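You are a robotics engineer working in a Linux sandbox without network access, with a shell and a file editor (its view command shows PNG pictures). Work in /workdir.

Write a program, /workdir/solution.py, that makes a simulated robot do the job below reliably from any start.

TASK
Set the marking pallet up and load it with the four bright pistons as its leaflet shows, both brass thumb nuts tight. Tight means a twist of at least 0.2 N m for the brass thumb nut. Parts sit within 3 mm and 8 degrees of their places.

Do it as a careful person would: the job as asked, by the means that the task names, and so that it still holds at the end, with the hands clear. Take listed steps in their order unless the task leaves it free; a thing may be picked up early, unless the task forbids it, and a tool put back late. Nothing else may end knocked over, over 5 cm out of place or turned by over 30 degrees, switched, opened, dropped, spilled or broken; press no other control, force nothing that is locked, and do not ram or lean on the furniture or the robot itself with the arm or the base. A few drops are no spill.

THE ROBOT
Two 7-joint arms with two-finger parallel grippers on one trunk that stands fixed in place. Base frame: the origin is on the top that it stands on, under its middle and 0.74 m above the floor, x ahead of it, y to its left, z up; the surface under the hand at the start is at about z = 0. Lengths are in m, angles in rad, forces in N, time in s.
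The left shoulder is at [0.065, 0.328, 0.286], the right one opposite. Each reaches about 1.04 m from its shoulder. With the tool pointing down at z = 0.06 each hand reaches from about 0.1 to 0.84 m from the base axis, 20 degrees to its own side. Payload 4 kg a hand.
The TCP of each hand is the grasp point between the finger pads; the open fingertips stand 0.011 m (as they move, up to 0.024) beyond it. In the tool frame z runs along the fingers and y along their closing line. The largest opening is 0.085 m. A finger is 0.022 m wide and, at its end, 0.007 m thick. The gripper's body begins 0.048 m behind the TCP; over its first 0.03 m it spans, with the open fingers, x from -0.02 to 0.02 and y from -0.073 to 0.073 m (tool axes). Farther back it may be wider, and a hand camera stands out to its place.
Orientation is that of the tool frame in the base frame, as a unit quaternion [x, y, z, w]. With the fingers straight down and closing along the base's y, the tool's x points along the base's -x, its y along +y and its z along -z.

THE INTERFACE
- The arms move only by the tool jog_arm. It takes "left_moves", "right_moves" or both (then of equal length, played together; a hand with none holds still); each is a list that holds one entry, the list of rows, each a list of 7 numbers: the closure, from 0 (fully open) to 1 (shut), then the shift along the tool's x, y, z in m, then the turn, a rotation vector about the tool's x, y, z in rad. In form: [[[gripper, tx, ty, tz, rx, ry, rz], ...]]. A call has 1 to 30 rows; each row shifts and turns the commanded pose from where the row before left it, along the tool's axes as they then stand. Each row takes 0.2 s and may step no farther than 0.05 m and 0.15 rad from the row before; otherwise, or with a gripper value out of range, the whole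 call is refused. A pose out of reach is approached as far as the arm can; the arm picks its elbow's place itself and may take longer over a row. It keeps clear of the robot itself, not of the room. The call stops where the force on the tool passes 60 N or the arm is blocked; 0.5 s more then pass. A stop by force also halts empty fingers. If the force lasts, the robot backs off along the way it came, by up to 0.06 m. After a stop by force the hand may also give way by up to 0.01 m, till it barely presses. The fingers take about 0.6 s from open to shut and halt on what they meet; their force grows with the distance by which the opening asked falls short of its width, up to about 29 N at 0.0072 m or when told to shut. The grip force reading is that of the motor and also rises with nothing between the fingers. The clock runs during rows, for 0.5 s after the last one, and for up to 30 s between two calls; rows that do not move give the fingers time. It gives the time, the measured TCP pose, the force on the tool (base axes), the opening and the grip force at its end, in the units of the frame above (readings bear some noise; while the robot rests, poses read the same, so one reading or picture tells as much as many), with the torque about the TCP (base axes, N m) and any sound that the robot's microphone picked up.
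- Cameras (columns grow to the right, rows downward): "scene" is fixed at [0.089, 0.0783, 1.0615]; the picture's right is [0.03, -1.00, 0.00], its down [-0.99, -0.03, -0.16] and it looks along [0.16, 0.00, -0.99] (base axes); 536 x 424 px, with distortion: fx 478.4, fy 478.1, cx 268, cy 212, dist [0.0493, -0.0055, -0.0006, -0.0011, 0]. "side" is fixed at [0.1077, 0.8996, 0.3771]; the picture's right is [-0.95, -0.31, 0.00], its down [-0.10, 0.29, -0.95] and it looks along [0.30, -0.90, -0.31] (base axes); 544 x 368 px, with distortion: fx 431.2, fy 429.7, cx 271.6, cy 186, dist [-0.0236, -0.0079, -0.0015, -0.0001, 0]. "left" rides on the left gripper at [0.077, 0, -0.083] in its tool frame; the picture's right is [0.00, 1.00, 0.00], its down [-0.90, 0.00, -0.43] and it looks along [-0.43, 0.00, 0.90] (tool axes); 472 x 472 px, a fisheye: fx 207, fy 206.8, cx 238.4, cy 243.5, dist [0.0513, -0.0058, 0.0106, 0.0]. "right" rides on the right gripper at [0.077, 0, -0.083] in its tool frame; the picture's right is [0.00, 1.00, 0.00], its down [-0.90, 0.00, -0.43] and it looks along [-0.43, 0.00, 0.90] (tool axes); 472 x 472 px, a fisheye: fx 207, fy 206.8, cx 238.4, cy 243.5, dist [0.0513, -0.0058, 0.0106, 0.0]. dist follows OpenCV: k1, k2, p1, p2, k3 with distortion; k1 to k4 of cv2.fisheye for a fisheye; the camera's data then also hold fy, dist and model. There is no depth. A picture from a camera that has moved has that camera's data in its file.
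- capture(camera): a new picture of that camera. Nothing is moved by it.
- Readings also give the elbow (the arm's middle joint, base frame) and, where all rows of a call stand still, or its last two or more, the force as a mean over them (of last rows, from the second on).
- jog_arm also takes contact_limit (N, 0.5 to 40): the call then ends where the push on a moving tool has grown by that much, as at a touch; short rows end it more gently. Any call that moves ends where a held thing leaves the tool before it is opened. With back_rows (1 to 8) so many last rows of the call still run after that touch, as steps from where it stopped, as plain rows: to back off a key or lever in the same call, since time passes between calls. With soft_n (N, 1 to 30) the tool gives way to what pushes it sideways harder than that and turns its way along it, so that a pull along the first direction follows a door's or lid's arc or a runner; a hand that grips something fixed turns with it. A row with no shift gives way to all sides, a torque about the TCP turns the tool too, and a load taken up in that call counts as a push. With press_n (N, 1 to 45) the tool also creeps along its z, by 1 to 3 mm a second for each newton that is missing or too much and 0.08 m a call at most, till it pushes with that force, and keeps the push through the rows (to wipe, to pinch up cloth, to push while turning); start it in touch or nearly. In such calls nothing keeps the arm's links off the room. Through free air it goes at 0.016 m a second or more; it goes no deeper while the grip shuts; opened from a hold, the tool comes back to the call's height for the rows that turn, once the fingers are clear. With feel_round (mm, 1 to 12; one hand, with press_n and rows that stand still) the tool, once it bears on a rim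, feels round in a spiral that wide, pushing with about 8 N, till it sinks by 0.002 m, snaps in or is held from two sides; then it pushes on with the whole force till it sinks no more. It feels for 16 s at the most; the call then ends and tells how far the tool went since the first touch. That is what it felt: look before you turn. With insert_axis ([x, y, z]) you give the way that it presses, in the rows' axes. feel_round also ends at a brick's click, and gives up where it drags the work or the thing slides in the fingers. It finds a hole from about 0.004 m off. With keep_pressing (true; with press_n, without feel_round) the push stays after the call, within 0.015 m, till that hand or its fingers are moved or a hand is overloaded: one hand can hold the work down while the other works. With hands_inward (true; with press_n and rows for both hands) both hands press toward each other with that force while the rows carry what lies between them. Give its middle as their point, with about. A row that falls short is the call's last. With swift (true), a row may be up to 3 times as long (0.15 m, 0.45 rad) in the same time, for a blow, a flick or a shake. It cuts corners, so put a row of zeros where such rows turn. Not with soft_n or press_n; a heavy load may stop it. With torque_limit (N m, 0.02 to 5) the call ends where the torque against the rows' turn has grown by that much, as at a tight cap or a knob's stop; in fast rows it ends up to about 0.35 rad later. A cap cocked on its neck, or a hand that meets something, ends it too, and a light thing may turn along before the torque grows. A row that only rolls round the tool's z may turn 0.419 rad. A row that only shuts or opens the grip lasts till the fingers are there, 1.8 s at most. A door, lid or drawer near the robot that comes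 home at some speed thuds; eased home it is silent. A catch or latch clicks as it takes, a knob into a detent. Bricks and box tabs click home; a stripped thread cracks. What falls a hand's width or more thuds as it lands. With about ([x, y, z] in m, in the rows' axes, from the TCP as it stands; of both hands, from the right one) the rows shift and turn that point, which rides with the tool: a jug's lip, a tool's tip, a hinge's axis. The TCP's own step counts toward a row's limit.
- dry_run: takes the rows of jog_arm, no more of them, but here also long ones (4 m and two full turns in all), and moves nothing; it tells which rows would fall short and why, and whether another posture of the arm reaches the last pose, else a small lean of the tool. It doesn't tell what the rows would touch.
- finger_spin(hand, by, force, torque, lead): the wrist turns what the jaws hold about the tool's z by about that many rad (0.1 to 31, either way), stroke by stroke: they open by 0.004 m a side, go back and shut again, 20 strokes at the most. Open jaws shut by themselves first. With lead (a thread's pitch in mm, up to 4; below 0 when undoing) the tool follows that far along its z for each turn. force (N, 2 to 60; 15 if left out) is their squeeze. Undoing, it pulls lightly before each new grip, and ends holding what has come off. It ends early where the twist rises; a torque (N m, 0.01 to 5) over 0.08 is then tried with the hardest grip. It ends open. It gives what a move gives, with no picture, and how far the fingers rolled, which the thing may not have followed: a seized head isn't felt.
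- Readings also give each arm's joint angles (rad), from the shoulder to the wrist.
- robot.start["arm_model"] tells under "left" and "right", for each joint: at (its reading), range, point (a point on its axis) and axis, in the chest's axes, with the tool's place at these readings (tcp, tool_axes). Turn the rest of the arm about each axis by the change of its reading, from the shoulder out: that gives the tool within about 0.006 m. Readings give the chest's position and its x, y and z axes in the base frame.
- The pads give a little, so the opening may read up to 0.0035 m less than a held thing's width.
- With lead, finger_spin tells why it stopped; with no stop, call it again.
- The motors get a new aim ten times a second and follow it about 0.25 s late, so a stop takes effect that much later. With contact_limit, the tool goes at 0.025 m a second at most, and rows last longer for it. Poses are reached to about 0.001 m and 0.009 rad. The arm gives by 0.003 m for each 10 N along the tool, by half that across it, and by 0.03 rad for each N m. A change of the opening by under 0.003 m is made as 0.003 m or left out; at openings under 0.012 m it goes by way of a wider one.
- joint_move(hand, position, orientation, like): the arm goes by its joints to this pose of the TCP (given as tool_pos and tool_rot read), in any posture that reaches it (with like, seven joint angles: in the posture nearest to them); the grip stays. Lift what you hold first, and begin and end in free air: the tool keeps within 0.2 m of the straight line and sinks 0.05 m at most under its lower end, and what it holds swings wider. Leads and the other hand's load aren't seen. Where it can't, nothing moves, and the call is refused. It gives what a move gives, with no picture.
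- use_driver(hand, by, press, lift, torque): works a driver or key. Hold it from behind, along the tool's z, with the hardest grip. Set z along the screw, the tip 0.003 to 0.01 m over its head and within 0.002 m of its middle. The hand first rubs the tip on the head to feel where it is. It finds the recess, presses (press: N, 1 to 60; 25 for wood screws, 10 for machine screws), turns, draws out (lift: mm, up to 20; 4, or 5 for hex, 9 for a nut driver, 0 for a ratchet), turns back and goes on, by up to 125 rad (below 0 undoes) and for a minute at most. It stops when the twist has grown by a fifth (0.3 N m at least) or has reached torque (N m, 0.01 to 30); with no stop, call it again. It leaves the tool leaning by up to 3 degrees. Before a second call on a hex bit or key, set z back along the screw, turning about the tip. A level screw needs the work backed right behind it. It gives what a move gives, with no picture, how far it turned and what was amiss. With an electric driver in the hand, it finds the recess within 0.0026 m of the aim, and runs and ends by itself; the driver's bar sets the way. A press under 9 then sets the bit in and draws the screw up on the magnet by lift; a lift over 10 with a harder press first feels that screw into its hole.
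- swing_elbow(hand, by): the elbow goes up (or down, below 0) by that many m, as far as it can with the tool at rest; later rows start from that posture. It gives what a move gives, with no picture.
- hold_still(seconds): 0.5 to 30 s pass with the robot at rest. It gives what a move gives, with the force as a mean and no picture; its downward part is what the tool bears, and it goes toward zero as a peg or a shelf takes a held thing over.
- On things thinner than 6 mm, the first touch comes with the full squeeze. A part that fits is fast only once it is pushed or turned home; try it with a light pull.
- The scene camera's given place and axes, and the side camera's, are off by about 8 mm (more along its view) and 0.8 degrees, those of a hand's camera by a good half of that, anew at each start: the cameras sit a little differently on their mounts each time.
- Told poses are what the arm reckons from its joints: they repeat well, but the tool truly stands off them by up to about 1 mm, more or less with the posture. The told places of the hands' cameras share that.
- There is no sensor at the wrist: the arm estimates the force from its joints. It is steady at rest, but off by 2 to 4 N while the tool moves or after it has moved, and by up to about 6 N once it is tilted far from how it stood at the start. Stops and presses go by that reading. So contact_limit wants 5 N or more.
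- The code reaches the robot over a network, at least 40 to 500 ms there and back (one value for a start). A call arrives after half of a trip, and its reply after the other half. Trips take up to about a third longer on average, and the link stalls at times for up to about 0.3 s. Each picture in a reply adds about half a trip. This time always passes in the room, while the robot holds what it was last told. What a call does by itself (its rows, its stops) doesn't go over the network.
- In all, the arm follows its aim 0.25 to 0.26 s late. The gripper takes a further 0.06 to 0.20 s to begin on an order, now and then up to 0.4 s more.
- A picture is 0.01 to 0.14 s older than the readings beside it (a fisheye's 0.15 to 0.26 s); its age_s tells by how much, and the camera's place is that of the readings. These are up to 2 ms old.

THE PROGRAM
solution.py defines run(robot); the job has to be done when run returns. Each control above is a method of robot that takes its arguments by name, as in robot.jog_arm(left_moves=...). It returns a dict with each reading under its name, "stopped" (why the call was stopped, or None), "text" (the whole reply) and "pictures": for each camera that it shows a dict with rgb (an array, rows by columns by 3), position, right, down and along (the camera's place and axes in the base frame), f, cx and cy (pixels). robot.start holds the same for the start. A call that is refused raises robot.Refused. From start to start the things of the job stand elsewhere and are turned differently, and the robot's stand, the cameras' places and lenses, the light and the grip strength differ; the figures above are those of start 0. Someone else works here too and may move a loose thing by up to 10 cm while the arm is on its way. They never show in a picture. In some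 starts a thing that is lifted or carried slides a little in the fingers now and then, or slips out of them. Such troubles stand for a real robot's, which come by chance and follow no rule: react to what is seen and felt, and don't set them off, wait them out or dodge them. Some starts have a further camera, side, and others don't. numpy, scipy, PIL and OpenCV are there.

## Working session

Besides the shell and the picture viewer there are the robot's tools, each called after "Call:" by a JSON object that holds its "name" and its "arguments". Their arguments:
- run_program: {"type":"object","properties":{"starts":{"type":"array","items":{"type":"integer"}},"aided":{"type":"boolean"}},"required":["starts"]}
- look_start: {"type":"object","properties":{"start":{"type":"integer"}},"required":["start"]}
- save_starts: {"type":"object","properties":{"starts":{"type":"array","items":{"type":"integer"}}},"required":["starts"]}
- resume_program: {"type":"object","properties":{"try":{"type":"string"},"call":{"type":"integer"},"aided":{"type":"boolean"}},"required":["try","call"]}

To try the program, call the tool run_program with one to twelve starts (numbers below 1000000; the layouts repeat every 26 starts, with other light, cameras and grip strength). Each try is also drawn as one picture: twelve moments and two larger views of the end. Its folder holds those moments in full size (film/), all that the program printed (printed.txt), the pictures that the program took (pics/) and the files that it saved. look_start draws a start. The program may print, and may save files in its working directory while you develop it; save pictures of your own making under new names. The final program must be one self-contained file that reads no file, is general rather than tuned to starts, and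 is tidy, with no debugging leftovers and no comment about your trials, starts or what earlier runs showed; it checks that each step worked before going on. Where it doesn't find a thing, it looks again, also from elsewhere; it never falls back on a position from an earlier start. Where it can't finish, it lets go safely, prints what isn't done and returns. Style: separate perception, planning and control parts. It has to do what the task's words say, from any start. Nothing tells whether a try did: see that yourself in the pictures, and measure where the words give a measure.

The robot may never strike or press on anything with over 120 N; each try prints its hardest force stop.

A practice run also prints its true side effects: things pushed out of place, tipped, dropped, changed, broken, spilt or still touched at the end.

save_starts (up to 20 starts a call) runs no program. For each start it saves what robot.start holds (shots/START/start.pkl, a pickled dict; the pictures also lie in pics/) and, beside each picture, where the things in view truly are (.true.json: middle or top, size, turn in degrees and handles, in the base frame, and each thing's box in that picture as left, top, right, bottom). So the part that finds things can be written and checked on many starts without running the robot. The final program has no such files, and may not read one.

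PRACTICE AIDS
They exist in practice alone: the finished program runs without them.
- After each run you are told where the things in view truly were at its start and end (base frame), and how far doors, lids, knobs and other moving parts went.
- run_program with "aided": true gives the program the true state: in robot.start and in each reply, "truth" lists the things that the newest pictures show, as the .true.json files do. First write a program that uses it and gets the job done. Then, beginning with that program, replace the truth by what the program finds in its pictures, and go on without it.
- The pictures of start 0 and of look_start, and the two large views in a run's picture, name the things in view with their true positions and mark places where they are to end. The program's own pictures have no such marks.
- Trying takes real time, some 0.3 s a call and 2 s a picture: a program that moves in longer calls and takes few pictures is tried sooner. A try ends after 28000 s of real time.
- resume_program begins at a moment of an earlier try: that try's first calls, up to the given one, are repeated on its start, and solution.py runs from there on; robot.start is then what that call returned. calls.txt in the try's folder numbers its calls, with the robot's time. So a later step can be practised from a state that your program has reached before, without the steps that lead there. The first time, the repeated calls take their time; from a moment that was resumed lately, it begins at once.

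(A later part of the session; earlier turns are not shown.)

View /workdir/tmp/m0.png

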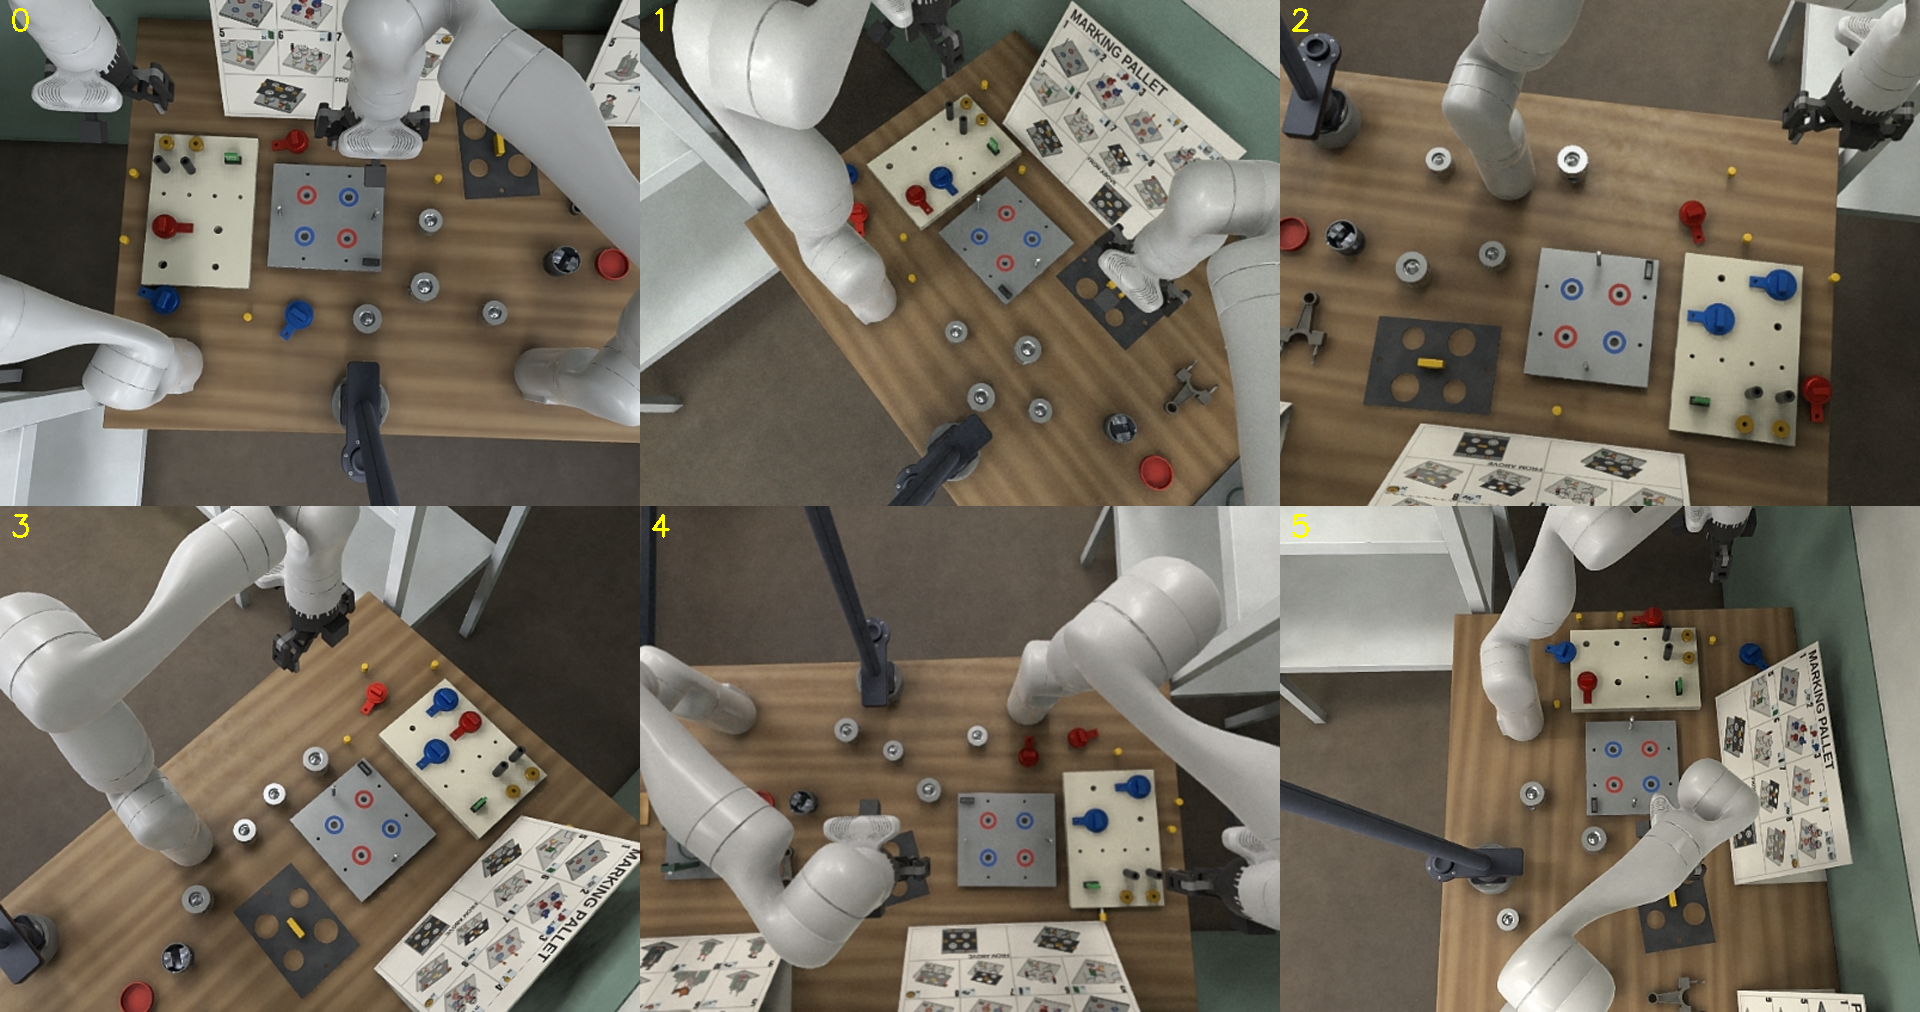

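View /workdir/tmp/m6.png

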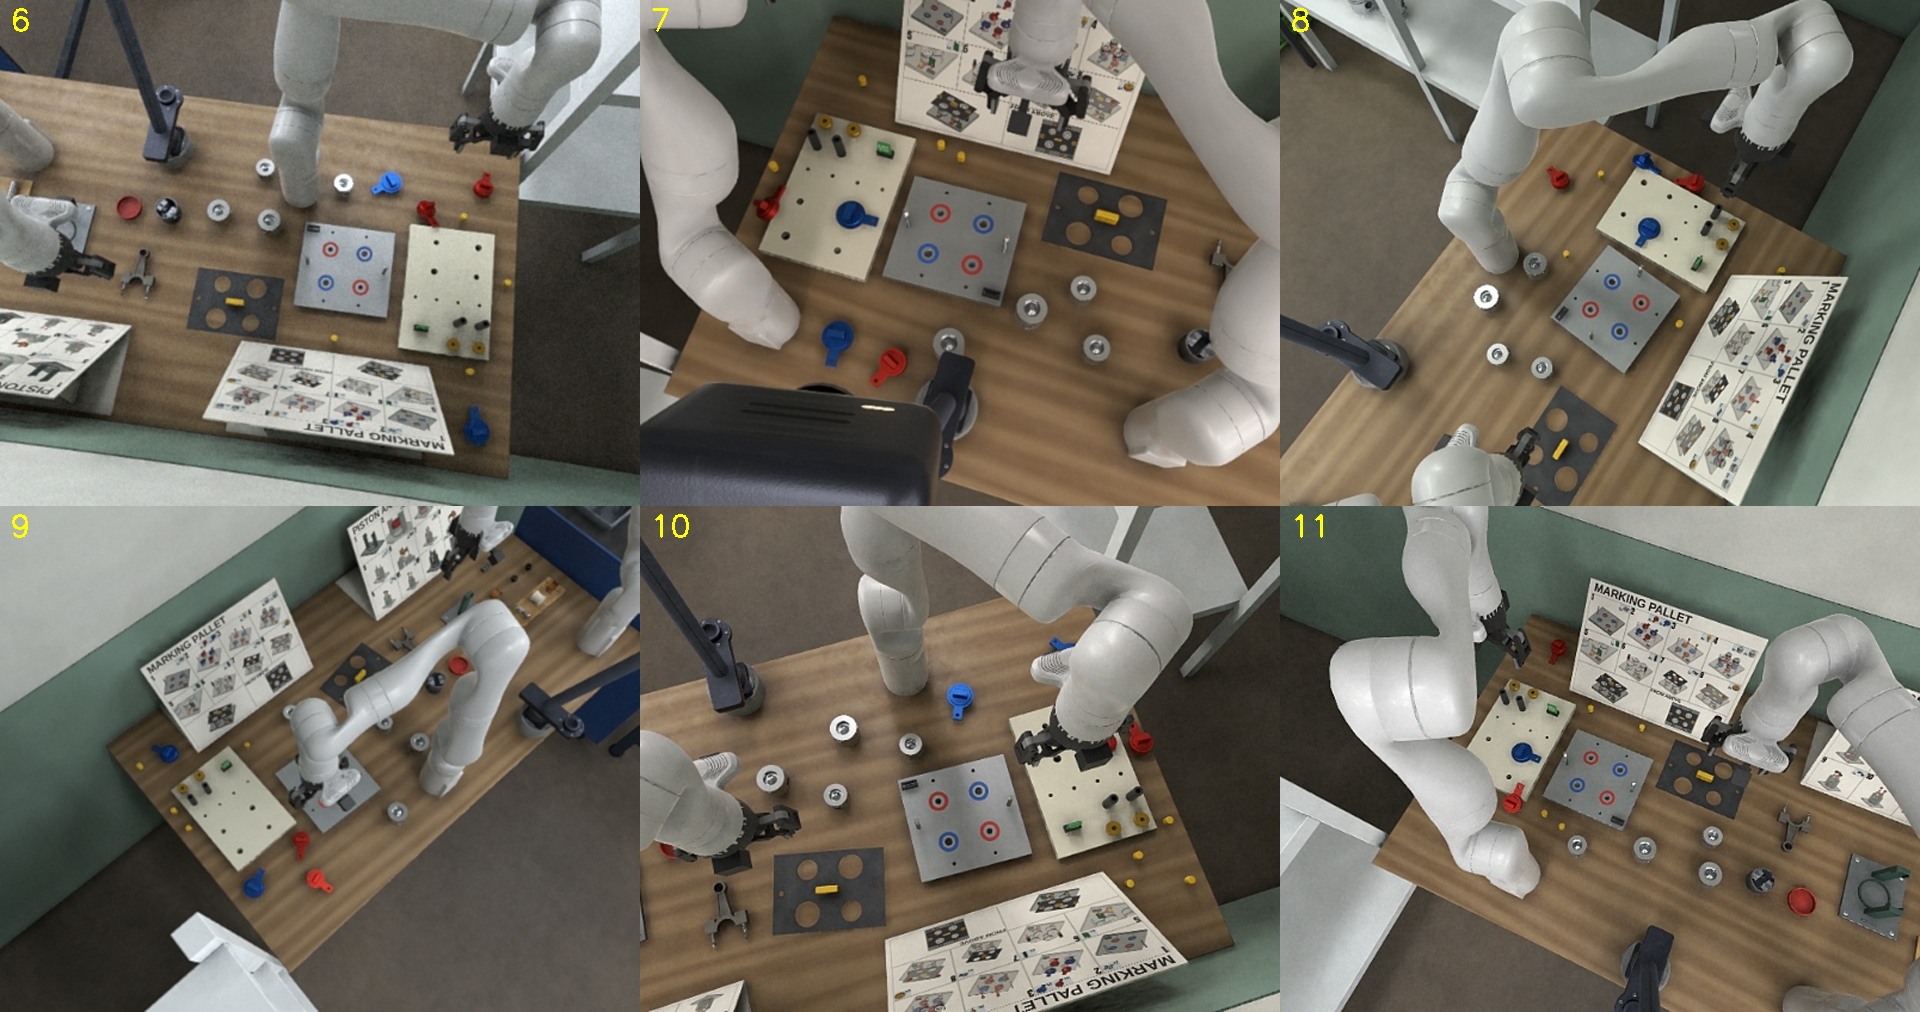

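View /workdir/tmp/m12.png

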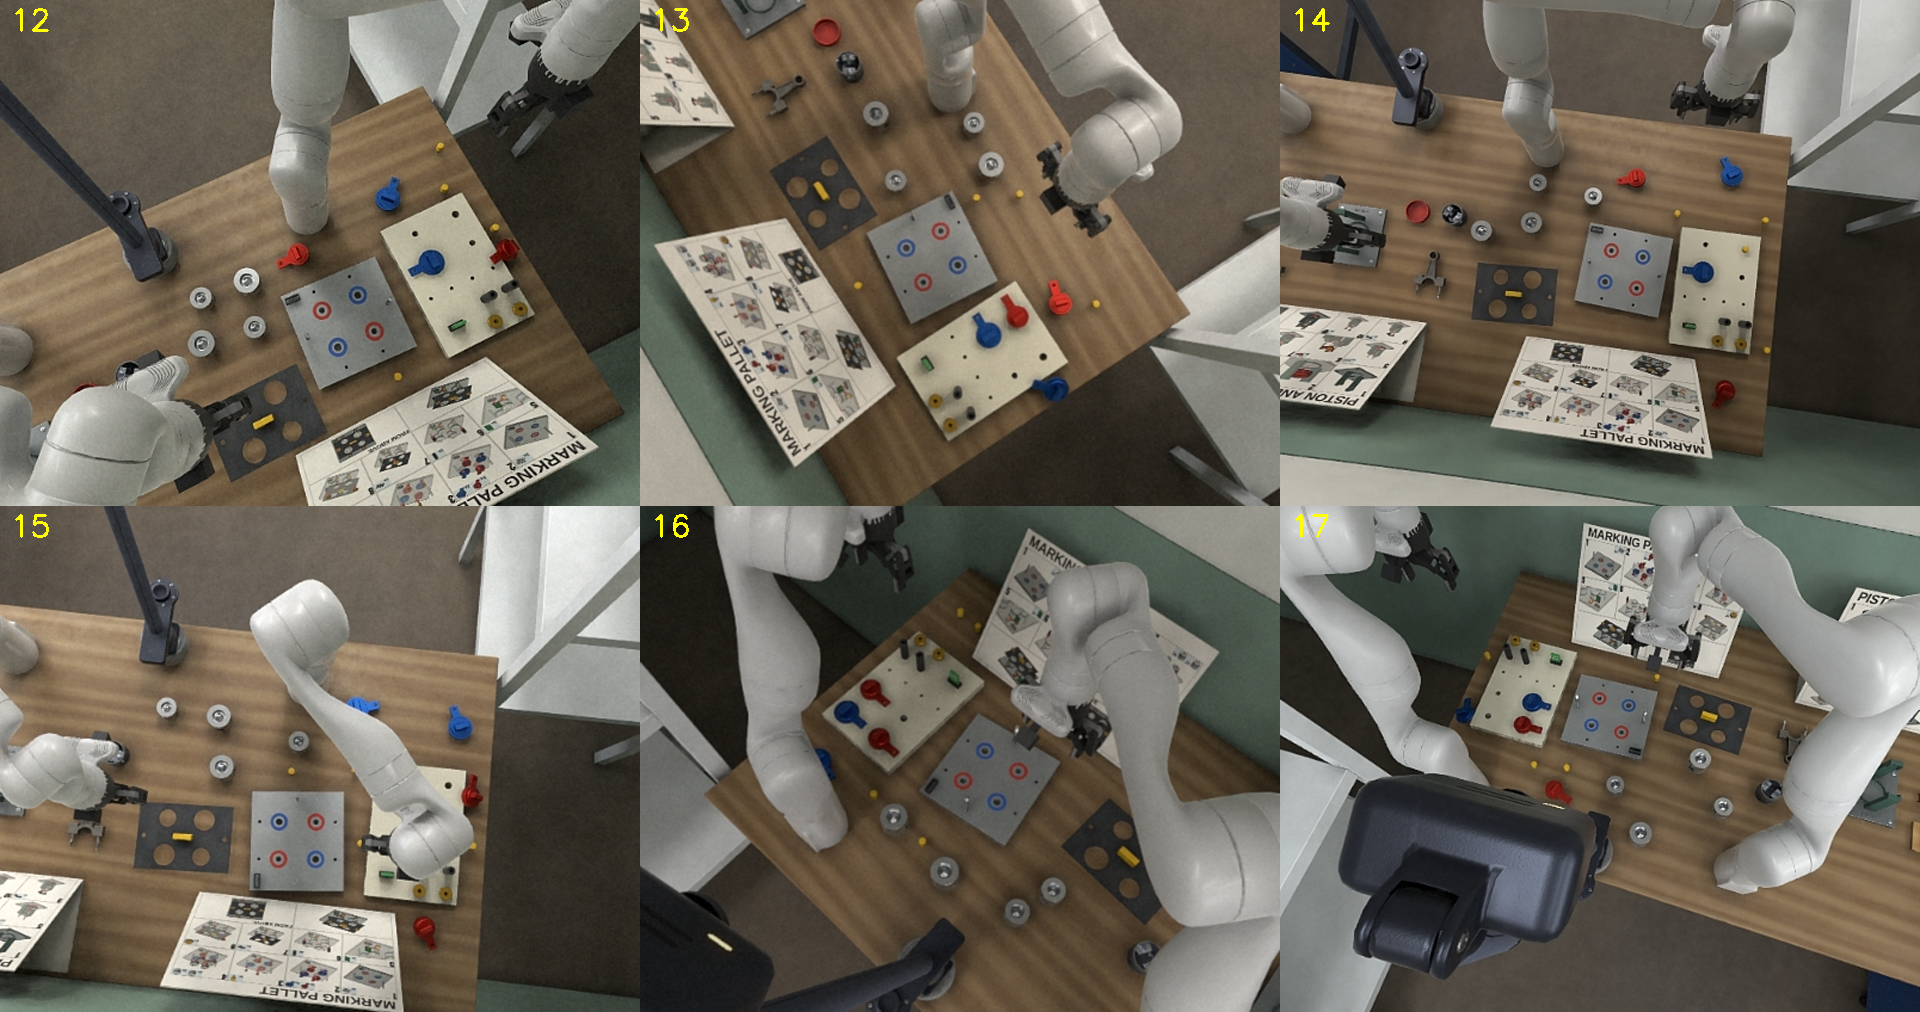

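View /workdir/tmp/m18.png

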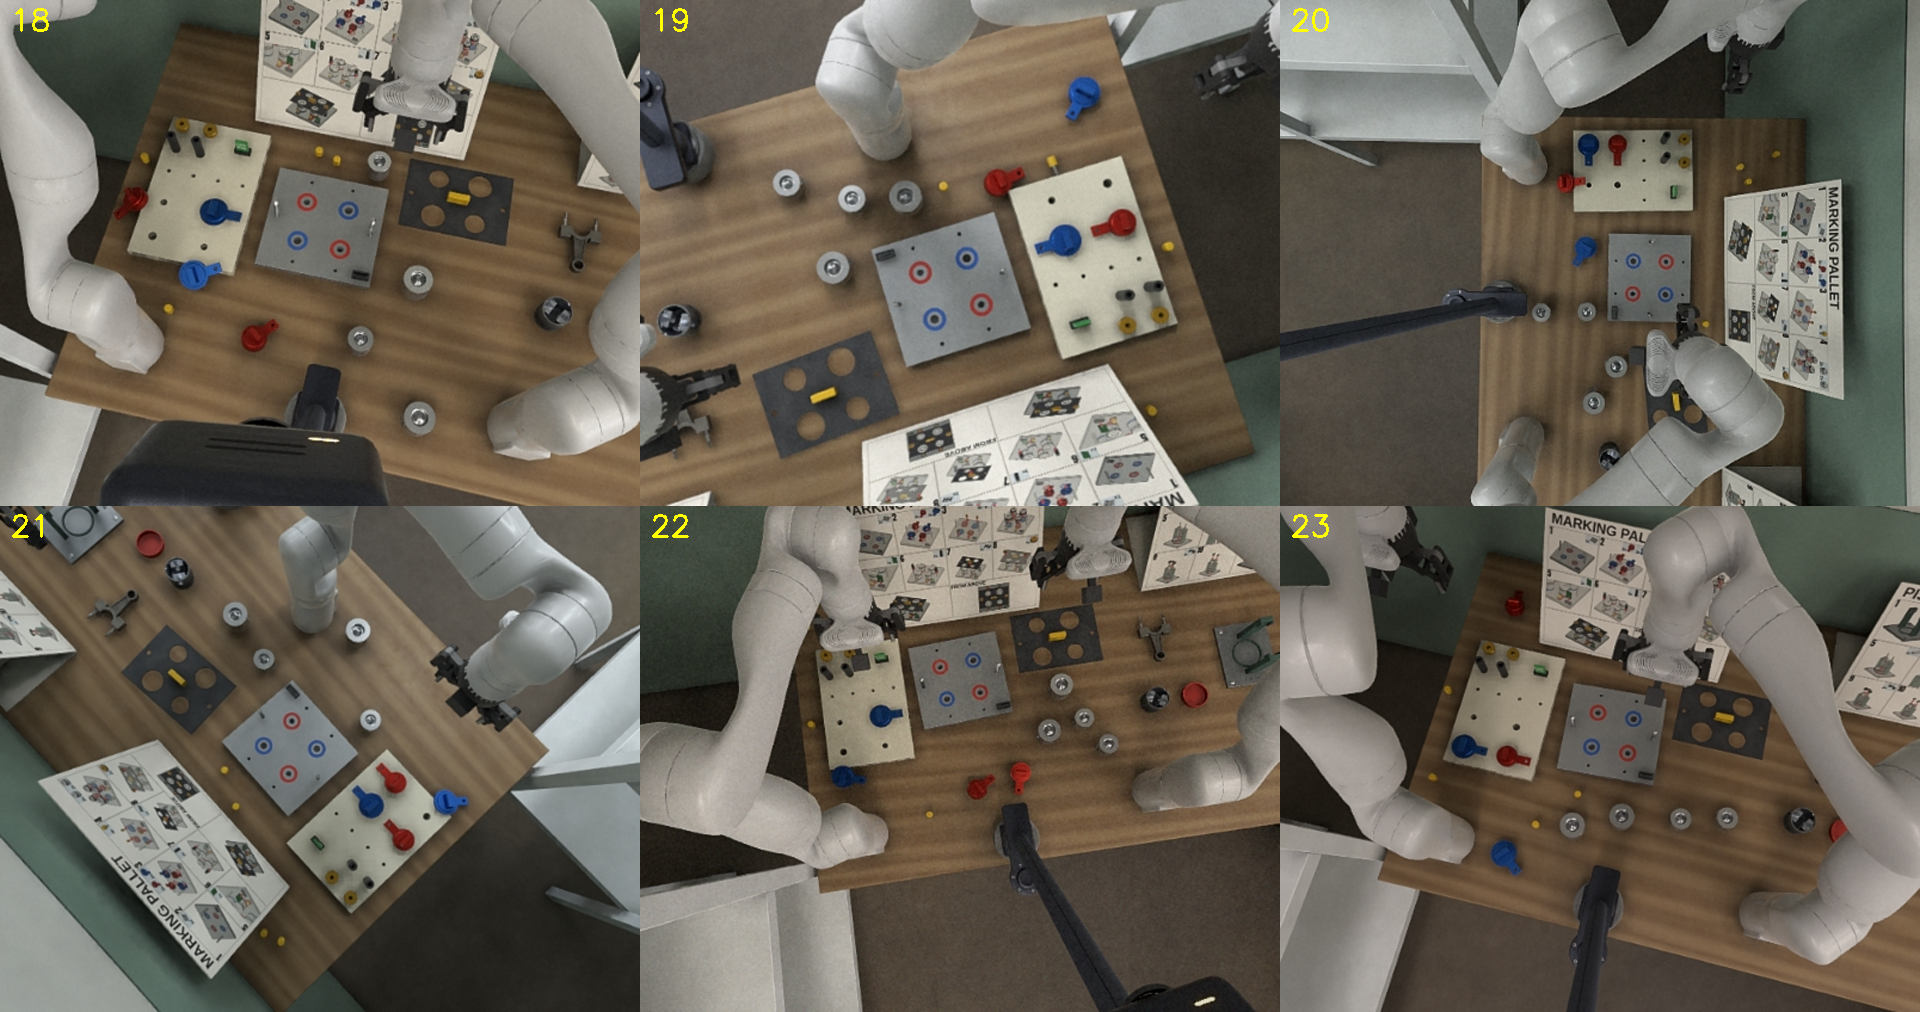

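```bash
cd /workdir; cat > tools_truth.py <<'E'
import json,pickle,glob,numpy as np
def truth(s):
    out=[]
    for f in sorted(glob.glob(f'/workdir/shots/{s}/pics/*.true.json')):
        for t in json.load(open(f))['things']:
            if not any(o['name']==t['name'] and o['centre']==t['centre'] for o in out): out.append(t)
    return sorted(out,key=lambda t:t['name'])
def start(s): return pickle.load(open(f'/workdir/shots/{s}/start.pkl','rb'))
E
python3 -c "
from tools_truth import *
import collections
names=collections.Counter()
for s in range(26):
    d=start(s); T=truth(s)
    for t in T: names[t['name']]+=1
    p=[t for t in T if t['name']=='marking pallet'][0]
    m=[t for t in T if t['name']=='mask plate']
    print(s,'pal',p['centre'],p['yaw'],'mask',m and (m[0]['centre'][:2],m[0]['yaw']),'L',np.round(d['left_tool_pos'],2),'R',np.round(d['right_tool_pos'],2),list(d['pictures']), d['pictures']['scene']['position'].round(2), d['pictures']['left']['rgb'].shape,d['pictures']['left']['f'], d['arm_model']['left']['point'][1], d['chest position'])
print(names)
"
```

```text
0 pal [0.34, 0.066, 0.045] -91.0 mask ([0.493, -0.264], -175.0) L [0.42 0.35 0.33] R [0.38 0.02 0.32] ['scene', 'right', 'left', 'side'] [0.09 0.08 1.06] (472, 472, 3) 207.0 [0.0649, 0.3278, 0.0] [-0.0, -0.0001, 0.2858]
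1 pal [0.357, 0.253, 0.045] -88.0 mask ([0.457, 0.022], -90.0) L [0.38 0.5  0.35] R [0.38 0.02 0.28] ['scene', 'right', 'left', 'side'] [0.06 0.03 1.03] (472, 472, 3) 207.0 [0.0595, 0.3354, 0.0] [0.0002, 0.0001, 0.2859]
2 pal [0.293, 0.508, 0.045] -179.0 mask ([0.403, 0.259], -88.0) L [0.06 0.8  0.29] R [0.38 0.03 0.27] ['scene', 'right', 'left', 'side'] [0.48 0.54 1.11] (472, 472, 3) 207.0 [0.0547, 0.3308, 0.0] [0.0, 0.0001, 0.2859]
3 pal [0.278, 0.596, 0.045] 177.0 mask ([0.326, 0.369], -3.0) L [0.06 0.68 0.36] R [0.38 0.   0.37] ['scene', 'right', 'left', 'side'] [0.41 0.36 1.19] (472, 472, 3) 207.0 [0.0546, 0.3304, 0.0] [0.0, -0.0002, 0.2857]
4 pal [0.359, 0.269, 0.045] -92.0 mask ([0.428, -0.019], -76.0) L [0.4  0.52 0.37] R [0.37 0.05 0.35] ['scene', 'right', 'left', 'side'] [0.3  0.18 1.11] (472, 472, 3) 207.0 [0.0604, 0.3354, 0.0] [-0.0, 0.0001, 0.2856]
5 pal [0.299, 0.214, 0.045] -90.0 mask ([0.37, -0.066], -83.0) L [0.46 0.55 0.29] R [0.38 0.01 0.27] ['scene', 'right', 'left', 'side'] [ 0.22 -0.2   1.42] (472, 472, 3) 207.0 [0.0594, 0.3353, 0.0] [-0.0001, 0.0, 0.2857]
6 pal [0.245, 0.46, 0.045] -90.0 mask ([0.357, 0.222], -90.0) L [0.06 0.68 0.32] R [0.38 0.   0.3 ] ['scene', 'right', 'left', 'side'] [0.52 0.44 1.16] (472, 472, 3) 207.0 [0.0547, 0.3306, 0.0] [-0.0, 0.0002, 0.2859]
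7 pal [0.287, 0.07, 0.045] -89.0 mask ([0.407, -0.178], -90.0) L [0.45 0.44 0.33] R [ 0.38 -0.01  0.33] ['scene', 'right', 'left', 'side'] [-0.1  -0.05  1.07] (472, 472, 3) 207.0 [0.0624, 0.3348, 0.0] [0.0, 0.0003, 0.2858]
8 pal [0.355, 0.366, 0.045] -95.0 mask ([0.413, 0.058], -92.0) L [0.44 0.63 0.31] R [0.38 0.01 0.27] ['scene', 'right', 'left', 'side'] [0.46 0.13 1.11] (472, 472, 3) 207.0 [0.0578, 0.3349, 0.0] [-0.0002, -0.0, 0.2859]
9 pal [0.249, 0.561, 0.045] -3.0 mask ([0.429, 0.274], -81.0) L [0.17 0.66 0.33] R [0.38 0.01 0.33] ['scene', 'right', 'left', 'side'] [-0.13  0.91  1.49] (472, 472, 3) 207.0 [0.0558, 0.3333, 0.0] [0.0001, -0.0003, 0.2856]
10 pal [0.379, 0.355, 0.045] -93.0 mask ([0.434, 0.077], -103.0) L [0.39 0.49 0.36] R [0.37 0.05 0.3 ] ['scene', 'right', 'left', 'side'] [0.56 0.29 1.12] (472, 472, 3) 207.0 [0.0612, 0.3352, 0.0] [0.0, 0.0, 0.2858]
11 pal [0.345, 0.26, 0.045] -90.0 mask ([0.457, 0.022], -90.0) L [0.39 0.5  0.33] R [0.38 0.   0.32] ['scene', 'right', 'left', 'side'] [-0.01  0.1   1.06] (472, 472, 3) 207.0 [0.059, 0.3353, 0.0] [-0.0, -0.0001, 0.2858]
12 pal [0.306, 0.304, 0.045] -93.0 mask ([0.407, 0.072], -90.0) L [0.17 0.66 0.33] R [0.37 0.04 0.35] ['scene', 'right', 'left', 'side'] [0.39 0.22 1.04] (472, 472, 3) 207.0 [0.0556, 0.3331, 0.0] [0.0, 0.0002, 0.2857]
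13 pal [0.286, 0.613, 0.045] -96.0 mask ([0.407, 0.372], -90.0) L [0.06 0.68 0.31] R [0.37 0.04 0.35] ['scene', 'right', 'left', 'side'] [0.28 0.72 1.15] (472, 472, 3) 207.0 [0.0547, 0.3307, 0.0] [0.0, -0.0, 0.2859]
14 pal [0.343, 0.569, 0.045] -94.0 mask ([0.44, 0.305], -87.0) L [0.06 0.68 0.34] R [0.37 0.05 0.3 ] ['scene', 'right', 'left', 'side'] [0.44 0.54 1.18] (472, 472, 3) 207.0 [0.0546, 0.3303, 0.0] [0.0002, -0.0, 0.2856]
15 pal [0.409, 0.346, 0.045] 6.0 mask ([0.428, 0.1], -87.0) L [0.41 0.54 0.3 ] R [0.37 0.02 0.27] ['scene', 'right', 'left', 'side'] [0.46 0.41 1.47] (472, 472, 3) 207.0 [0.0595, 0.3353, 0.0] [0.0001, 0.0001, 0.2859]
16 pal [0.35, 0.153, 0.045] -172.0 mask ([0.398, -0.146], -94.0) L [0.41 0.48 0.3 ] R [0.37 0.06 0.29] ['scene', 'right', 'left', 'side'] [-0.05 -0.11  1.09] (472, 472, 3) 207.0 [0.0618, 0.3351, 0.0] [0.0002, 0.0, 0.2859]
17 pal [0.352, 0.058, 0.045] -88.0 mask ([0.426, -0.19], -93.0) L [0.41 0.48 0.3 ] R [ 0.37 -0.03  0.29] ['scene', 'right', 'left', 'side'] [-0.14 -0.06  1.03] (472, 472, 3) 207.0 [0.0602, 0.3354, 0.0] [-0.0001, -0.0, 0.2859]
18 pal [0.345, 0.06, 0.045] -90.0 mask ([0.457, -0.178], -90.0) L [0.49 0.53 0.31] R [ 0.37 -0.04  0.34] ['scene', 'right', 'left', 'side'] [-0.11 -0.02  1.08] (472, 472, 3) 207.0 [0.0604, 0.3354, 0.0] [0.0001, 0.0001, 0.2857]
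19 pal [0.345, 0.36, 0.045] -90.0 mask ([0.448, 0.115], -87.0) L [0.21 0.78 0.29] R [0.37 0.03 0.3 ] ['scene', 'right', 'left', 'side'] [0.37 0.35 1.08] (472, 472, 3) 207.0 [0.0556, 0.3331, 0.0] [-0.0001, -0.0001, 0.2858]
20 pal [0.359, 0.058, 0.045] -91.0 mask ([0.426, -0.241], -84.0) L [0.47 0.47 0.3 ] R [ 0.37 -0.04  0.35] ['scene', 'right', 'left', 'side'] [0.22 0.1  1.15] (472, 472, 3) 207.0 [0.0605, 0.3354, 0.0] [0.0002, -0.0, 0.2859]
21 pal [0.3, 0.516, 0.045] -92.0 mask ([0.373, 0.242], -85.0) L [0.06 0.68 0.31] R [0.38 0.01 0.33] ['scene', 'right', 'left', 'side'] [0.35 0.63 1.12] (472, 472, 3) 207.0 [0.0547, 0.3306, 0.0] [-0.0002, 0.0001, 0.2856]
22 pal [0.386, 0.068, 0.045] -87.0 mask ([0.457, -0.178], -90.0) L [0.4  0.23 0.31] R [ 0.44 -0.14  0.33] ['scene', 'right', 'left', 'side'] [0.04 0.11 1.15] (472, 472, 3) 207.0 [0.0585, 0.3352, 0.0] [0.0001, 0.0001, 0.2857]
23 pal [0.363, 0.055, 0.045] -87.0 mask ([0.457, -0.178], -90.0) L [0.46 0.43 0.32] R [ 0.38 -0.    0.35] ['scene', 'right', 'left', 'side'] [0.03 0.01 1.12] (472, 472, 3) 207.0 [0.0613, 0.3352, 0.0] [0.0002, -0.0001, 0.2857]
24 pal [0.319, 0.619, 0.045] -88.0 mask ([0.407, 0.372], -90.0) L [0.06 0.68 0.37] R [0.38 0.01 0.34] ['scene', 'right', 'left', 'side'] [0.47 0.73 1.14] (472, 472, 3) 207.0 [0.0547, 0.3307, 0.0] [-0.0003, 0.0001, 0.2857]
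25 pal [0.345, 0.313, 0.045] 177.0 mask ([0.415, 0.087], 167.0) L [0.37 0.51 0.34] R [0.38 0.01 0.28] ['scene', 'right', 'left', 'side'] [0.54 0.5  1.49] (472, 472, 3) 207.0 [0.0591, 0.3353, 0.0] [0.0001, 0.0002, 0.2856]
Counter({'index pin': 104, 'blue spigot': 52, 'narrow bright piston': 52, 'red spigot': 52, 'spacer sleeve': 52, 'wide bright piston': 52, 'marking pallet': 26, 'mask plate': 26})
```

```bash
cd /workdir; python3 -c "
from tools_truth import *
import collections
for s in range(26):
    T=truth(s)
    o=[]
    for t in T:
        if t['name'] in('index pin','red spigot','blue spigot'):
            c=t['centre']
            o.append('%s(%d,%d,%d|%d%s)'%(t['name'][0].upper(),c[0]*1000,c[1]*1000,c[2]*1000,t['yaw'],' t%d'%t['tilt'] if t['tilt'] else ''))
    print(s,' '.join(o))
print()
for s in range(26):
    T=truth(s)
    o=[]
    for t in T:
        if 'piston' in t['name'] or 'sleeve' in t['name']:
            c=t['centre']
            o.append('%s(%d,%d,%d|%d%s)'%(t['name'][0].upper(),c[0]*1000,c[1]*1000,c[2]*1000,t['yaw'],' t%d'%t['tilt'] if t['tilt'] else ''))
    print(s,' '.join(o))
S=collections.defaultdict(set)
for s in range(26):
    for t in truth(s): S[t['name']].add(tuple(t['size']))
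print(S)
"
```

```text
0 B(179,370,17|161) B(144,119,17|-123) I(147,205,16|2) I(284,438,16|-167) I(412,431,16|96) I(418,-143,16|-172) R(485,141,18|-174 t12) R(310,351,31|-1)
1 B(172,593,17|-70) B(339,438,27|-1) I(147,311,16|-54) I(570,570,16|67) I(489,349,16|-98) I(189,393,16|109) R(269,437,31|-1) R(140,491,18|-33 t12)
2 B(205,798,27|0) B(275,701,27|0) I(16,715,16|45) I(132,750,16|149) I(452,472,16|26) I(183,897,16|124) R(111,661,18|113 t12) R(382,879,18|98 t12)
3 B(208,905,27|-3) B(273,804,27|-3) I(560,882,16|-17) I(128,702,16|110) I(36,847,16|-157) I(136,960,16|-80) R(98,810,18|11 t12) R(277,899,31|-3)
4 B(255,548,27|0) B(325,451,27|0) I(524,468,8|-122 t70) I(349,623,16|-109) I(177,520,16|-73) I(290,642,16|-129) R(167,326,18|-97 t12) R(138,451,18|-164 t12)
5 B(144,495,19|-113 t19) B(589,469,17|40) I(285,577,16|169) I(494,510,16|-7) I(189,576,16|-118) I(137,362,16|54) R(205,399,31|0) R(347,576,18|-91 t12)
6 B(24,533,17|35) B(547,778,17|-80) I(85,720,16|-38) I(408,455,16|66) I(231,828,16|-117) I(439,756,16|-1) R(86,641,23|117 t29) R(-9,767,18|-104 t12)
7 B(50,209,17|-84) B(275,251,27|0) I(548,337,16|-101) I(457,150,16|-116) I(444,107,16|-9) I(326,430,16|99) R(34,113,18|-118 t12) R(259,411,23|77 t35)
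8 B(235,710,20|81 t30) B(325,551,27|0) I(492,405,16|-105) I(157,622,16|166) I(627,631,16|-21) I(197,408,16|75) R(66,565,18|-112 t12) R(346,720,18|-76 t12)
9 B(165,881,17|25) B(612,842,17|115) I(455,924,16|19) I(619,919,16|-167) I(473,661,16|-23) I(390,923,16|-170) R(58,757,18|-75 t12) R(162,731,18|-135 t12)
10 B(152,417,17|65) B(112,661,17|-60) I(589,606,16|64) I(615,715,16|26) I(546,641,16|2) I(502,720,16|-157) R(329,732,18|-93 t12) R(325,646,31|0)
11 B(93,506,17|-116) B(325,451,27|0) I(511,358,16|-125) I(195,288,16|86) I(207,339,16|139) I(514,215,16|137) R(640,523,18|-91 t12) R(211,422,28|88 t31)
12 B(101,509,17|-138) B(275,501,27|0) I(145,616,16|47) I(56,655,16|122) I(268,666,16|11) I(446,342,16|95) R(137,259,18|-2 t12) R(321,656,27|8 t29)
13 B(228,972,21|35 t26) B(275,801,27|0) I(56,878,16|62) I(62,603,16|-53) I(446,583,16|8) I(142,560,16|27) R(205,799,31|0) R(112,826,18|-18 t12)
14 B(59,804,17|-59) B(325,751,27|0) I(492,934,16|-78) I(255,859,19|-151) I(176,900,16|30) I(187,683,16|60) R(614,843,18|70 t12) R(111,556,18|14 t12)
15 B(100,456,17|-162) B(110,672,17|-67) I(243,453,16|34) I(380,720,16|162) I(401,482,16|148) I(262,317,16|107) R(573,640,18|121 t12) R(260,715,20|-104 t34)
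16 B(142,424,17|-10) B(258,458,27|1) I(611,468,16|-95) I(165,295,16|158) I(158,159,16|14) I(606,411,16|48) R(257,360,31|-1) R(328,456,31|-1)
17 B(256,426,16|111 t26) B(325,251,27|0) I(179,119,16|155) I(424,428,16|-127) I(162,198,16|119) I(493,-31,16|171) R(255,249,31|0) R(113,117,18|-16 t12)
18 B(204,256,21|31 t27) B(325,251,27|0) I(492,100,16|-96) I(128,289,16|159) I(405,421,16|139) I(480,63,16|60) R(122,124,18|53 t12) R(309,422,21|-136 t21)
19 B(104,664,17|44) B(325,551,27|0) I(198,587,7|-87 t90) I(385,720,16|-171) I(181,398,16|-27) I(626,609,16|-139) R(197,501,18|-170 t12) R(325,646,31|0)
20 B(208,368,27|1) B(197,120,17|-30) I(663,360,16|7) I(576,329,16|-39) I(596,293,16|-86) I(495,-52,16|-179) R(164,288,28|93 t31) R(278,367,31|1)
21 B(131,834,19|-127 t20) B(261,711,27|0) I(599,759,16|15) I(467,530,16|-30) I(433,458,16|-130) I(585,795,16|-19) R(191,709,31|0) R(261,806,31|0)
22 B(193,357,16|-22 t26) B(325,251,27|0) I(329,424,16|-84) I(569,410,16|104) I(82,184,16|162) I(575,370,16|73) R(132,-33,18|-104 t12) R(130,56,18|30 t12)
23 B(255,348,27|0) B(48,206,17|-39) I(372,432,16|-6) I(211,96,16|59) I(128,166,16|179) I(174,403,16|155) R(255,249,31|0) R(623,347,18|95 t12)
24 B(33,690,17|-88) B(87,565,17|-169) I(220,974,16|84) I(449,717,16|-38) I(161,713,16|-146) I(575,863,16|67) R(37,852,18|172 t12) R(275,896,31|0)
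25 B(77,580,17|136) B(227,483,17|105) I(433,776,16|64) I(539,767,16|161) I(384,496,16|151) I(306,766,7|-180 t90) R(66,689,18|-55 t12) R(509,686,18|-88 t12)

0 N(166,-241,20|120) N(334,-127,20|110) S(423,373,46|-91) S(422,325,46|-91) W(149,-11,23|172) W(209,-114,23|11)
1 N(172,-52,20|172) N(145,164,20|-139) S(454,556,46|-91) S(453,508,46|-91) W(101,38,23|-102) W(230,47,23|-46)
2 N(59,211,20|57) N(215,330,20|-124) S(388,820,46|-90) S(388,772,46|-90) W(34,440,23|-83) W(255,205,23|60)
3 N(112,514,20|142) N(125,423,20|7) S(391,918,46|-93) S(389,870,46|-93) W(117,622,23|108) W(162,272,23|-95)
4 N(132,213,20|-32) N(159,28,20|-103) S(438,570,46|-90) S(438,522,46|-90) W(248,104,23|120) W(111,-72,23|-157)
5 N(37,-105,20|-140) N(191,-77,20|-65) S(388,520,46|-90) S(388,472,46|-90) W(84,152,23|-17) W(212,52,23|-137)
6 N(29,239,20|62) N(43,430,20|118) S(338,770,46|-90) S(338,722,46|-90) W(161,271,23|52) W(153,151,23|30)
7 N(255,-166,20|2) N(162,-209,20|-26) S(388,370,46|-90) S(388,322,46|-90) W(98,25,23|175) W(194,-91,23|-90)
8 N(199,143,20|-37) N(294,169,20|85) S(438,670,46|-90) S(438,622,46|-90) W(155,348,23|148) W(108,230,23|-168)
9 N(465,507,20|129) N(269,331,20|162) S(438,870,46|-90) S(438,822,46|-90) W(57,487,23|75) W(160,303,23|175)
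10 N(272,136,20|-104) N(217,298,20|83) S(438,670,46|-90) S(438,622,46|-90) W(150,183,23|180) W(206,29,23|-15)
11 N(168,235,20|-72) N(315,-41,20|-175) S(438,570,46|-90) S(438,522,46|-90) W(230,-62,23|-28) W(223,90,23|-39)
12 N(136,58,20|173) N(237,131,20|-172) S(388,620,46|-90) S(388,572,46|-90) W(146,156,23|-153) W(222,26,23|-159)
13 N(61,425,20|-132) N(264,441,20|-98) S(388,920,46|-90) S(388,872,46|-90) W(80,521,23|84) W(224,302,23|-162)
14 N(173,469,20|-86) N(157,327,20|-136) S(438,870,46|-90) S(438,822,46|-90) W(260,327,23|-55) W(296,208,23|88)
15 N(152,29,20|-33) N(195,325,20|-118) S(438,670,46|-90) S(438,622,46|-90) W(270,167,23|-7) W(160,146,23|99)
16 N(175,-57,20|61) N(249,-81,20|91) S(442,479,46|-91) S(441,431,46|-91) W(154,228,23|26) W(142,86,23|-165)
17 N(168,-9,20|-28) N(191,-270,20|-58) S(438,370,46|-90) S(438,322,46|-90) W(292,-191,23|-122) W(71,-99,23|90)
18 N(489,-18,20|172) N(145,-48,20|102) S(438,370,46|-90) S(438,322,46|-90) W(36,-166,23|-165) W(269,-126,23|148)
19 N(103,157,20|13) N(158,250,20|-89) S(438,670,46|-90) S(438,622,46|-90) W(182,334,23|152) W(258,190,23|-161)
20 N(98,-27,20|165) N(207,-24,20|65) S(390,393,46|-89) S(391,345,46|-89) W(278,-153,23|-80) W(226,-238,23|-174)
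21 N(213,343,20|-159) N(139,592,20|180) S(375,829,46|-90) S(374,781,46|-90) W(26,436,23|-161) W(192,233,23|66)
22 N(178,-242,20|-174) N(246,-200,20|-176) S(438,370,46|-90) S(438,322,46|-90) W(228,-114,23|20) W(330,-161,23|5)
23 N(233,-220,20|139) N(209,-126,20|118) S(438,370,46|-90) S(438,322,46|-90) W(142,89,23|-92) W(184,-5,23|-173)
24 N(155,374,20|71) N(248,382,20|139) S(388,920,46|-90) S(388,872,46|-90) W(77,464,23|-54) W(272,271,23|6)
25 N(177,366,20|-82) N(39,136,20|-47) S(388,720,46|-90) S(388,672,46|-90) W(151,200,23|-68) W(239,141,23|31)
defaultdict(<class 'set'>, {'blue spigot': {(0.053, 0.078, 0.034)}, 'index pin': {(0.014, 0.014, 0.032)}, 'marking pallet': {(0.212, 0.2, 0.09)}, 'mask plate': {(0.204, 0.144, 0.025)}, 'narrow bright piston': {(0.044, 0.044, 0.039)}, 'red spigot': {(0.045, 0.074, 0.041)}, 'spacer sleeve': {(0.018, 0.017, 0.053)}, 'wide bright piston': {(0.052, 0.052, 0.046)}})
```

Call:
{"name": "look_start", "arguments": {"start": 19}}

```text
time: 0.0
left_tool_pos: [0.2086, 0.7817, 0.2876]
left_tool_rot: [0.0, 1.0, 0.0, 0.0]
left_ft_force: [0.0, 0.0, 0.0]
left_torque: [0.0, 0.0, 0.0]
left_opening: 0.0852
left_grip_force: 0.0
left_joint angles: [-0.965, 0.429, 0.45, 1.405, -0.187, 1.349, -1.723]
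left_elbow: [0.1559, 0.4789, 0.667]
right_tool_pos: [0.3746, 0.0309, 0.2994]
right_tool_rot: [0.0, 1.0, -0.001, 0.0]
right_ft_force: [0.0, 0.0, 0.0]
right_torque: [0.0, 0.0, 0.0]
right_opening: 0.0852
right_grip_force: 0.0
right_joint angles: [0.866, 0.417, 0.023, 1.349, -0.009, 1.375, 2.299]
right_elbow: [0.175, -0.2028, 0.6701]
chest position: [-0.0001, -0.0001, 0.2858]
chest axes: [[1.0, 0.0, 0.0], [0.0, 1.0, 0.0], [0.0, 0.0, 1.0]]
pictures: runs/003_start19/pics/000_scene.png, runs/003_start19/pics/000_right.png, runs/003_start19/pics/000_left.png, runs/003_start19/pics/000_side.png
```

View /workdir/runs/003_start19/pics/000_scene.png

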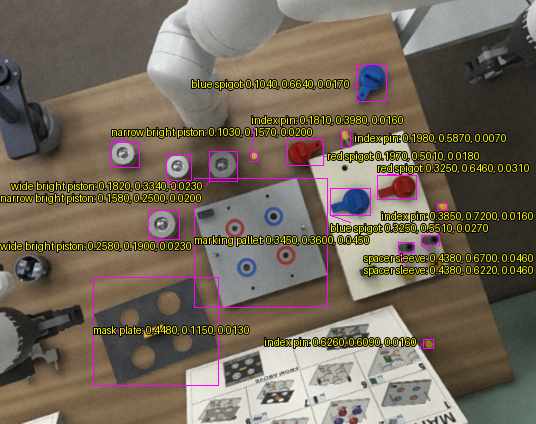

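```bash
cd /workdir; mkdir -p dev; cat > dev/base.py <<'E'
import math, time, pickle
import numpy as np, cv2
from scipy.spatial.transform import Rotation as Rot

class Cam:
    def __init__(s, p):
        s.rgb = np.asarray(p['rgb'])
        s.pos = np.array(p['position'], float)
        R = np.array([p['right'], p['down'], p['along']], float).T
        u, _, vt = np.linalg.svd(R); s.R = u @ vt
        s.K = np.array([[p['f'], 0, p['cx']], [0, p.get('fy', p['f']), p['cy']], [0, 0, 1.]])
        s.dist = np.array(p.get('dist', [0]*5), float)
        s.fish = p.get('model') == 'fisheye'
    def project(s, P):
        P = np.asarray(P, float); c = (P - s.pos) @ s.R
        x, y, z = c[..., 0], c[..., 1], c[..., 2]
        if s.fish:
            r = np.hypot(x, y) + 1e-12; t = np.arctan2(r, z); t2 = t*t; k = s.dist
            d = t*(1 + t2*(k[0] + t2*(k[1] + t2*(k[2] + t2*k[3]))))/r
            a, b = x*d, y*d
        else:
            z = np.maximum(z, 1e-6); x = x/z; y = y/z; r2 = x*x + y*y; k1, k2, p1, p2, k3 = s.dist
            g = 1 + r2*(k1 + r2*(k2 + r2*k3))
            a = x*g + 2*p1*x*y + p2*(r2 + 2*x*x); b = y*g + p1*(r2 + 2*y*y) + 2*p2*x*y
        return np.stack([a*s.K[0, 0] + s.K[0, 2], b*s.K[1, 1] + s.K[1, 2]], -1)
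    def rays(s, uv):
        uv = np.asarray(uv, float); sh = uv.shape[:-1]; uv = uv.reshape(-1, 2)
        if s.fish:
            a = (uv - s.K[:2, 2])/[s.K[0, 0], s.K[1, 1]]; d = np.linalg.norm(a, axis=1) + 1e-12; t = d.copy(); k = s.dist
            for _ in range(12):
                t2 = t*t; t = d/(1 + t2*(k[0] + t2*(k[1] + t2*(k[2] + t2*k[3]))))
            c = np.c_[a*(np.sin(t)/d)[:, None], np.cos(t)]
        else:
            a = cv2.undistortPoints(uv[:, None], s.K, s.dist)[:, 0]; c = np.c_[a, np.ones(len(a))]; c /= np.linalg.norm(c, axis=1)[:, None]
        return (c @ s.R.T).reshape(sh + (3,))
    def on_plane(s, uv, z):
        d = s.rays(uv); return s.pos + d*((z - s.pos[2])/d[..., 2])[..., None]

def tri(cams, uvs):
    A = np.zeros((3, 3)); b = np.zeros(3)
    for c, uv in zip(cams, uvs):
        d = c.rays(uv); M = np.eye(3) - np.outer(d, d); A += M; b += M @ c.pos
    return np.linalg.solve(A, b)

DOWN = np.diag([-1., 1, -1])
def Rz(a): return Rot.from_rotvec([0, 0, a]).as_matrix()
def Ry(a): return Rot.from_rotvec([0, a, 0]).as_matrix()
def Rx(a): return Rot.from_rotvec([a, 0, 0]).as_matrix()
E
python3 -c "
import sys; sys.path.insert(0,'dev')
from base import *
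from tools_truth import *
d=start(0); C={k:Cam(v) for k,v in d['pictures'].items()}
f=lambda x,y:(np.array([x,y])+.5)/2.5-.5
print(tri([C['scene'],C['side'],C['right']],[f(472,243),f(400,638),f(848,667)]))
print(tri([C['scene'],C['side'],C['right']],[f(920,255),f(612,470),f(409,667)]))
print(tri([C['side'],C['right']],[f(192,278),f(905,1000)]))
print(C['side'].on_plane(f(192,278),0.26),C['side'].on_plane(f(476,227),0.26))
"

```

```text
[0.54051469 0.26782042 0.0015847 ]
[ 0.53165104 -0.14615335  0.01259592]
[0.6983026  0.25559226 0.26629301]
[0.72795536 0.22298196 0.26      ] [ 0.71482463 -0.21027131  0.26      ]
```

```bash
cd /workdir; cat > dev/mot.py <<'E'
class Arm:
    def __init__(s, robot, side):
        s.robot, s.side = robot, side
        s.grip = 0.0
        s.take(robot.start); s.p, s.R = s.mp.copy(), s.mR.copy()
    def take(s, r):
        s.last = r
        s.mp = np.array(r[s.side + '_tool_pos']); s.mR = Rot.from_quat(r[s.side + '_tool_rot']).as_matrix()
        s.q = np.array(r[s.side + '_joint angles']); s.F = np.array(r[s.side + '_ft_force']); s.op = r[s.side + '_opening']
    def rows(s, p, R, grip=None, step=0.045, rot=0.14):
        g = s.grip if grip is None else grip
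        rv = Rot.from_matrix(s.R.T @ R).as_rotvec(); d = np.asarray(p) - s.p
        n = max(1, int(math.ceil(max(np.linalg.norm(d)/step, np.linalg.norm(rv)/rot))))
        out = []; Rc = s.R.copy(); dR = Rot.from_rotvec(rv/n).as_matrix()
        for i in range(n):
            out.append([g] + list(Rc.T @ d/n) + list(rv/n)); Rc = Rc @ dR
        return out
    def go(s, p, R=None, grip=None, step=0.045, rot=0.14, hold=0, **kw):
        R = s.R if R is None else R
        rows = s.rows(p, R, grip, step, rot)
        if grip is not None: s.grip = grip
        rows += [[s.grip, 0, 0, 0, 0, 0, 0]]*hold
        for i in range(0, len(rows), 30):
            r = s.robot.jog_arm(**{s.side + '_moves': [[[float(v) for v in w] for w in rows[i:i+30]]]}, **kw)
            s.take(r)
            if r['stopped']: break
        s.p, s.R = np.array(p, float), R.copy()
        if r['stopped']: s.p, s.R = s.mp.copy(), s.mR.copy()
        print(s.side, 'go', np.round(p, 4), 'err', np.round((s.mp - p)*1000, 1), 'rot', np.round(Rot.from_matrix(s.mR @ R.T).as_rotvec(), 4), 'F', s.F, 'op', s.op, 'stop', r['stopped'], 't', r['time'], list(r.get('pictures', {})))
        return r
    def look(s, name=None, cam=None):
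        cam = cam or s.side
        r = s.robot.capture(camera=cam)
        p = r['pictures'][cam]
        if name: pickle.dump(dict(pic=p, r={k: v for k, v in r.items() if k != 'pictures'}), open(name + '.pkl', 'wb'))
        return Cam(p)
E
cat > dev/e1.py <<'E'
def run(robot):
    import os,sys
    print(os.getcwd(), sys.version, [m for m in dir(robot)])
    a = Arm(robot, 'right')
    R = Ry(-math.radians(70)) @ DOWN
    n = np.array([-0.845, 0, 0.535]); b = np.array([0.535, 0, 0.005]); t = np.array([0.70, 0, 0.266])
    r = a.go([0.45, 0.0, 0.33], R)
    print(r['text'])
    for i, v in enumerate([0.74, 0.45, 0.2]):
        ys = [0.21, 0.11, 0.01, -0.09]
        if i == 1: ys = ys[::-1]
        if i == 2: ys = [0.165, -0.04]
        for j, y in enumerate(ys):
            c = b + (t - b)*v + [0, y, 0] + n*0.105
            p = c - R @ np.array([0.077, 0, -0.083])
            a.go(p, R, hold=1)
            a.look('leaf_%d_%d' % (i, j))
    a.go([0.45, 0.0, 0.33], R)
E
cat dev/base.py dev/mot.py dev/e1.py > solution.py
```

```text
(no output)
```

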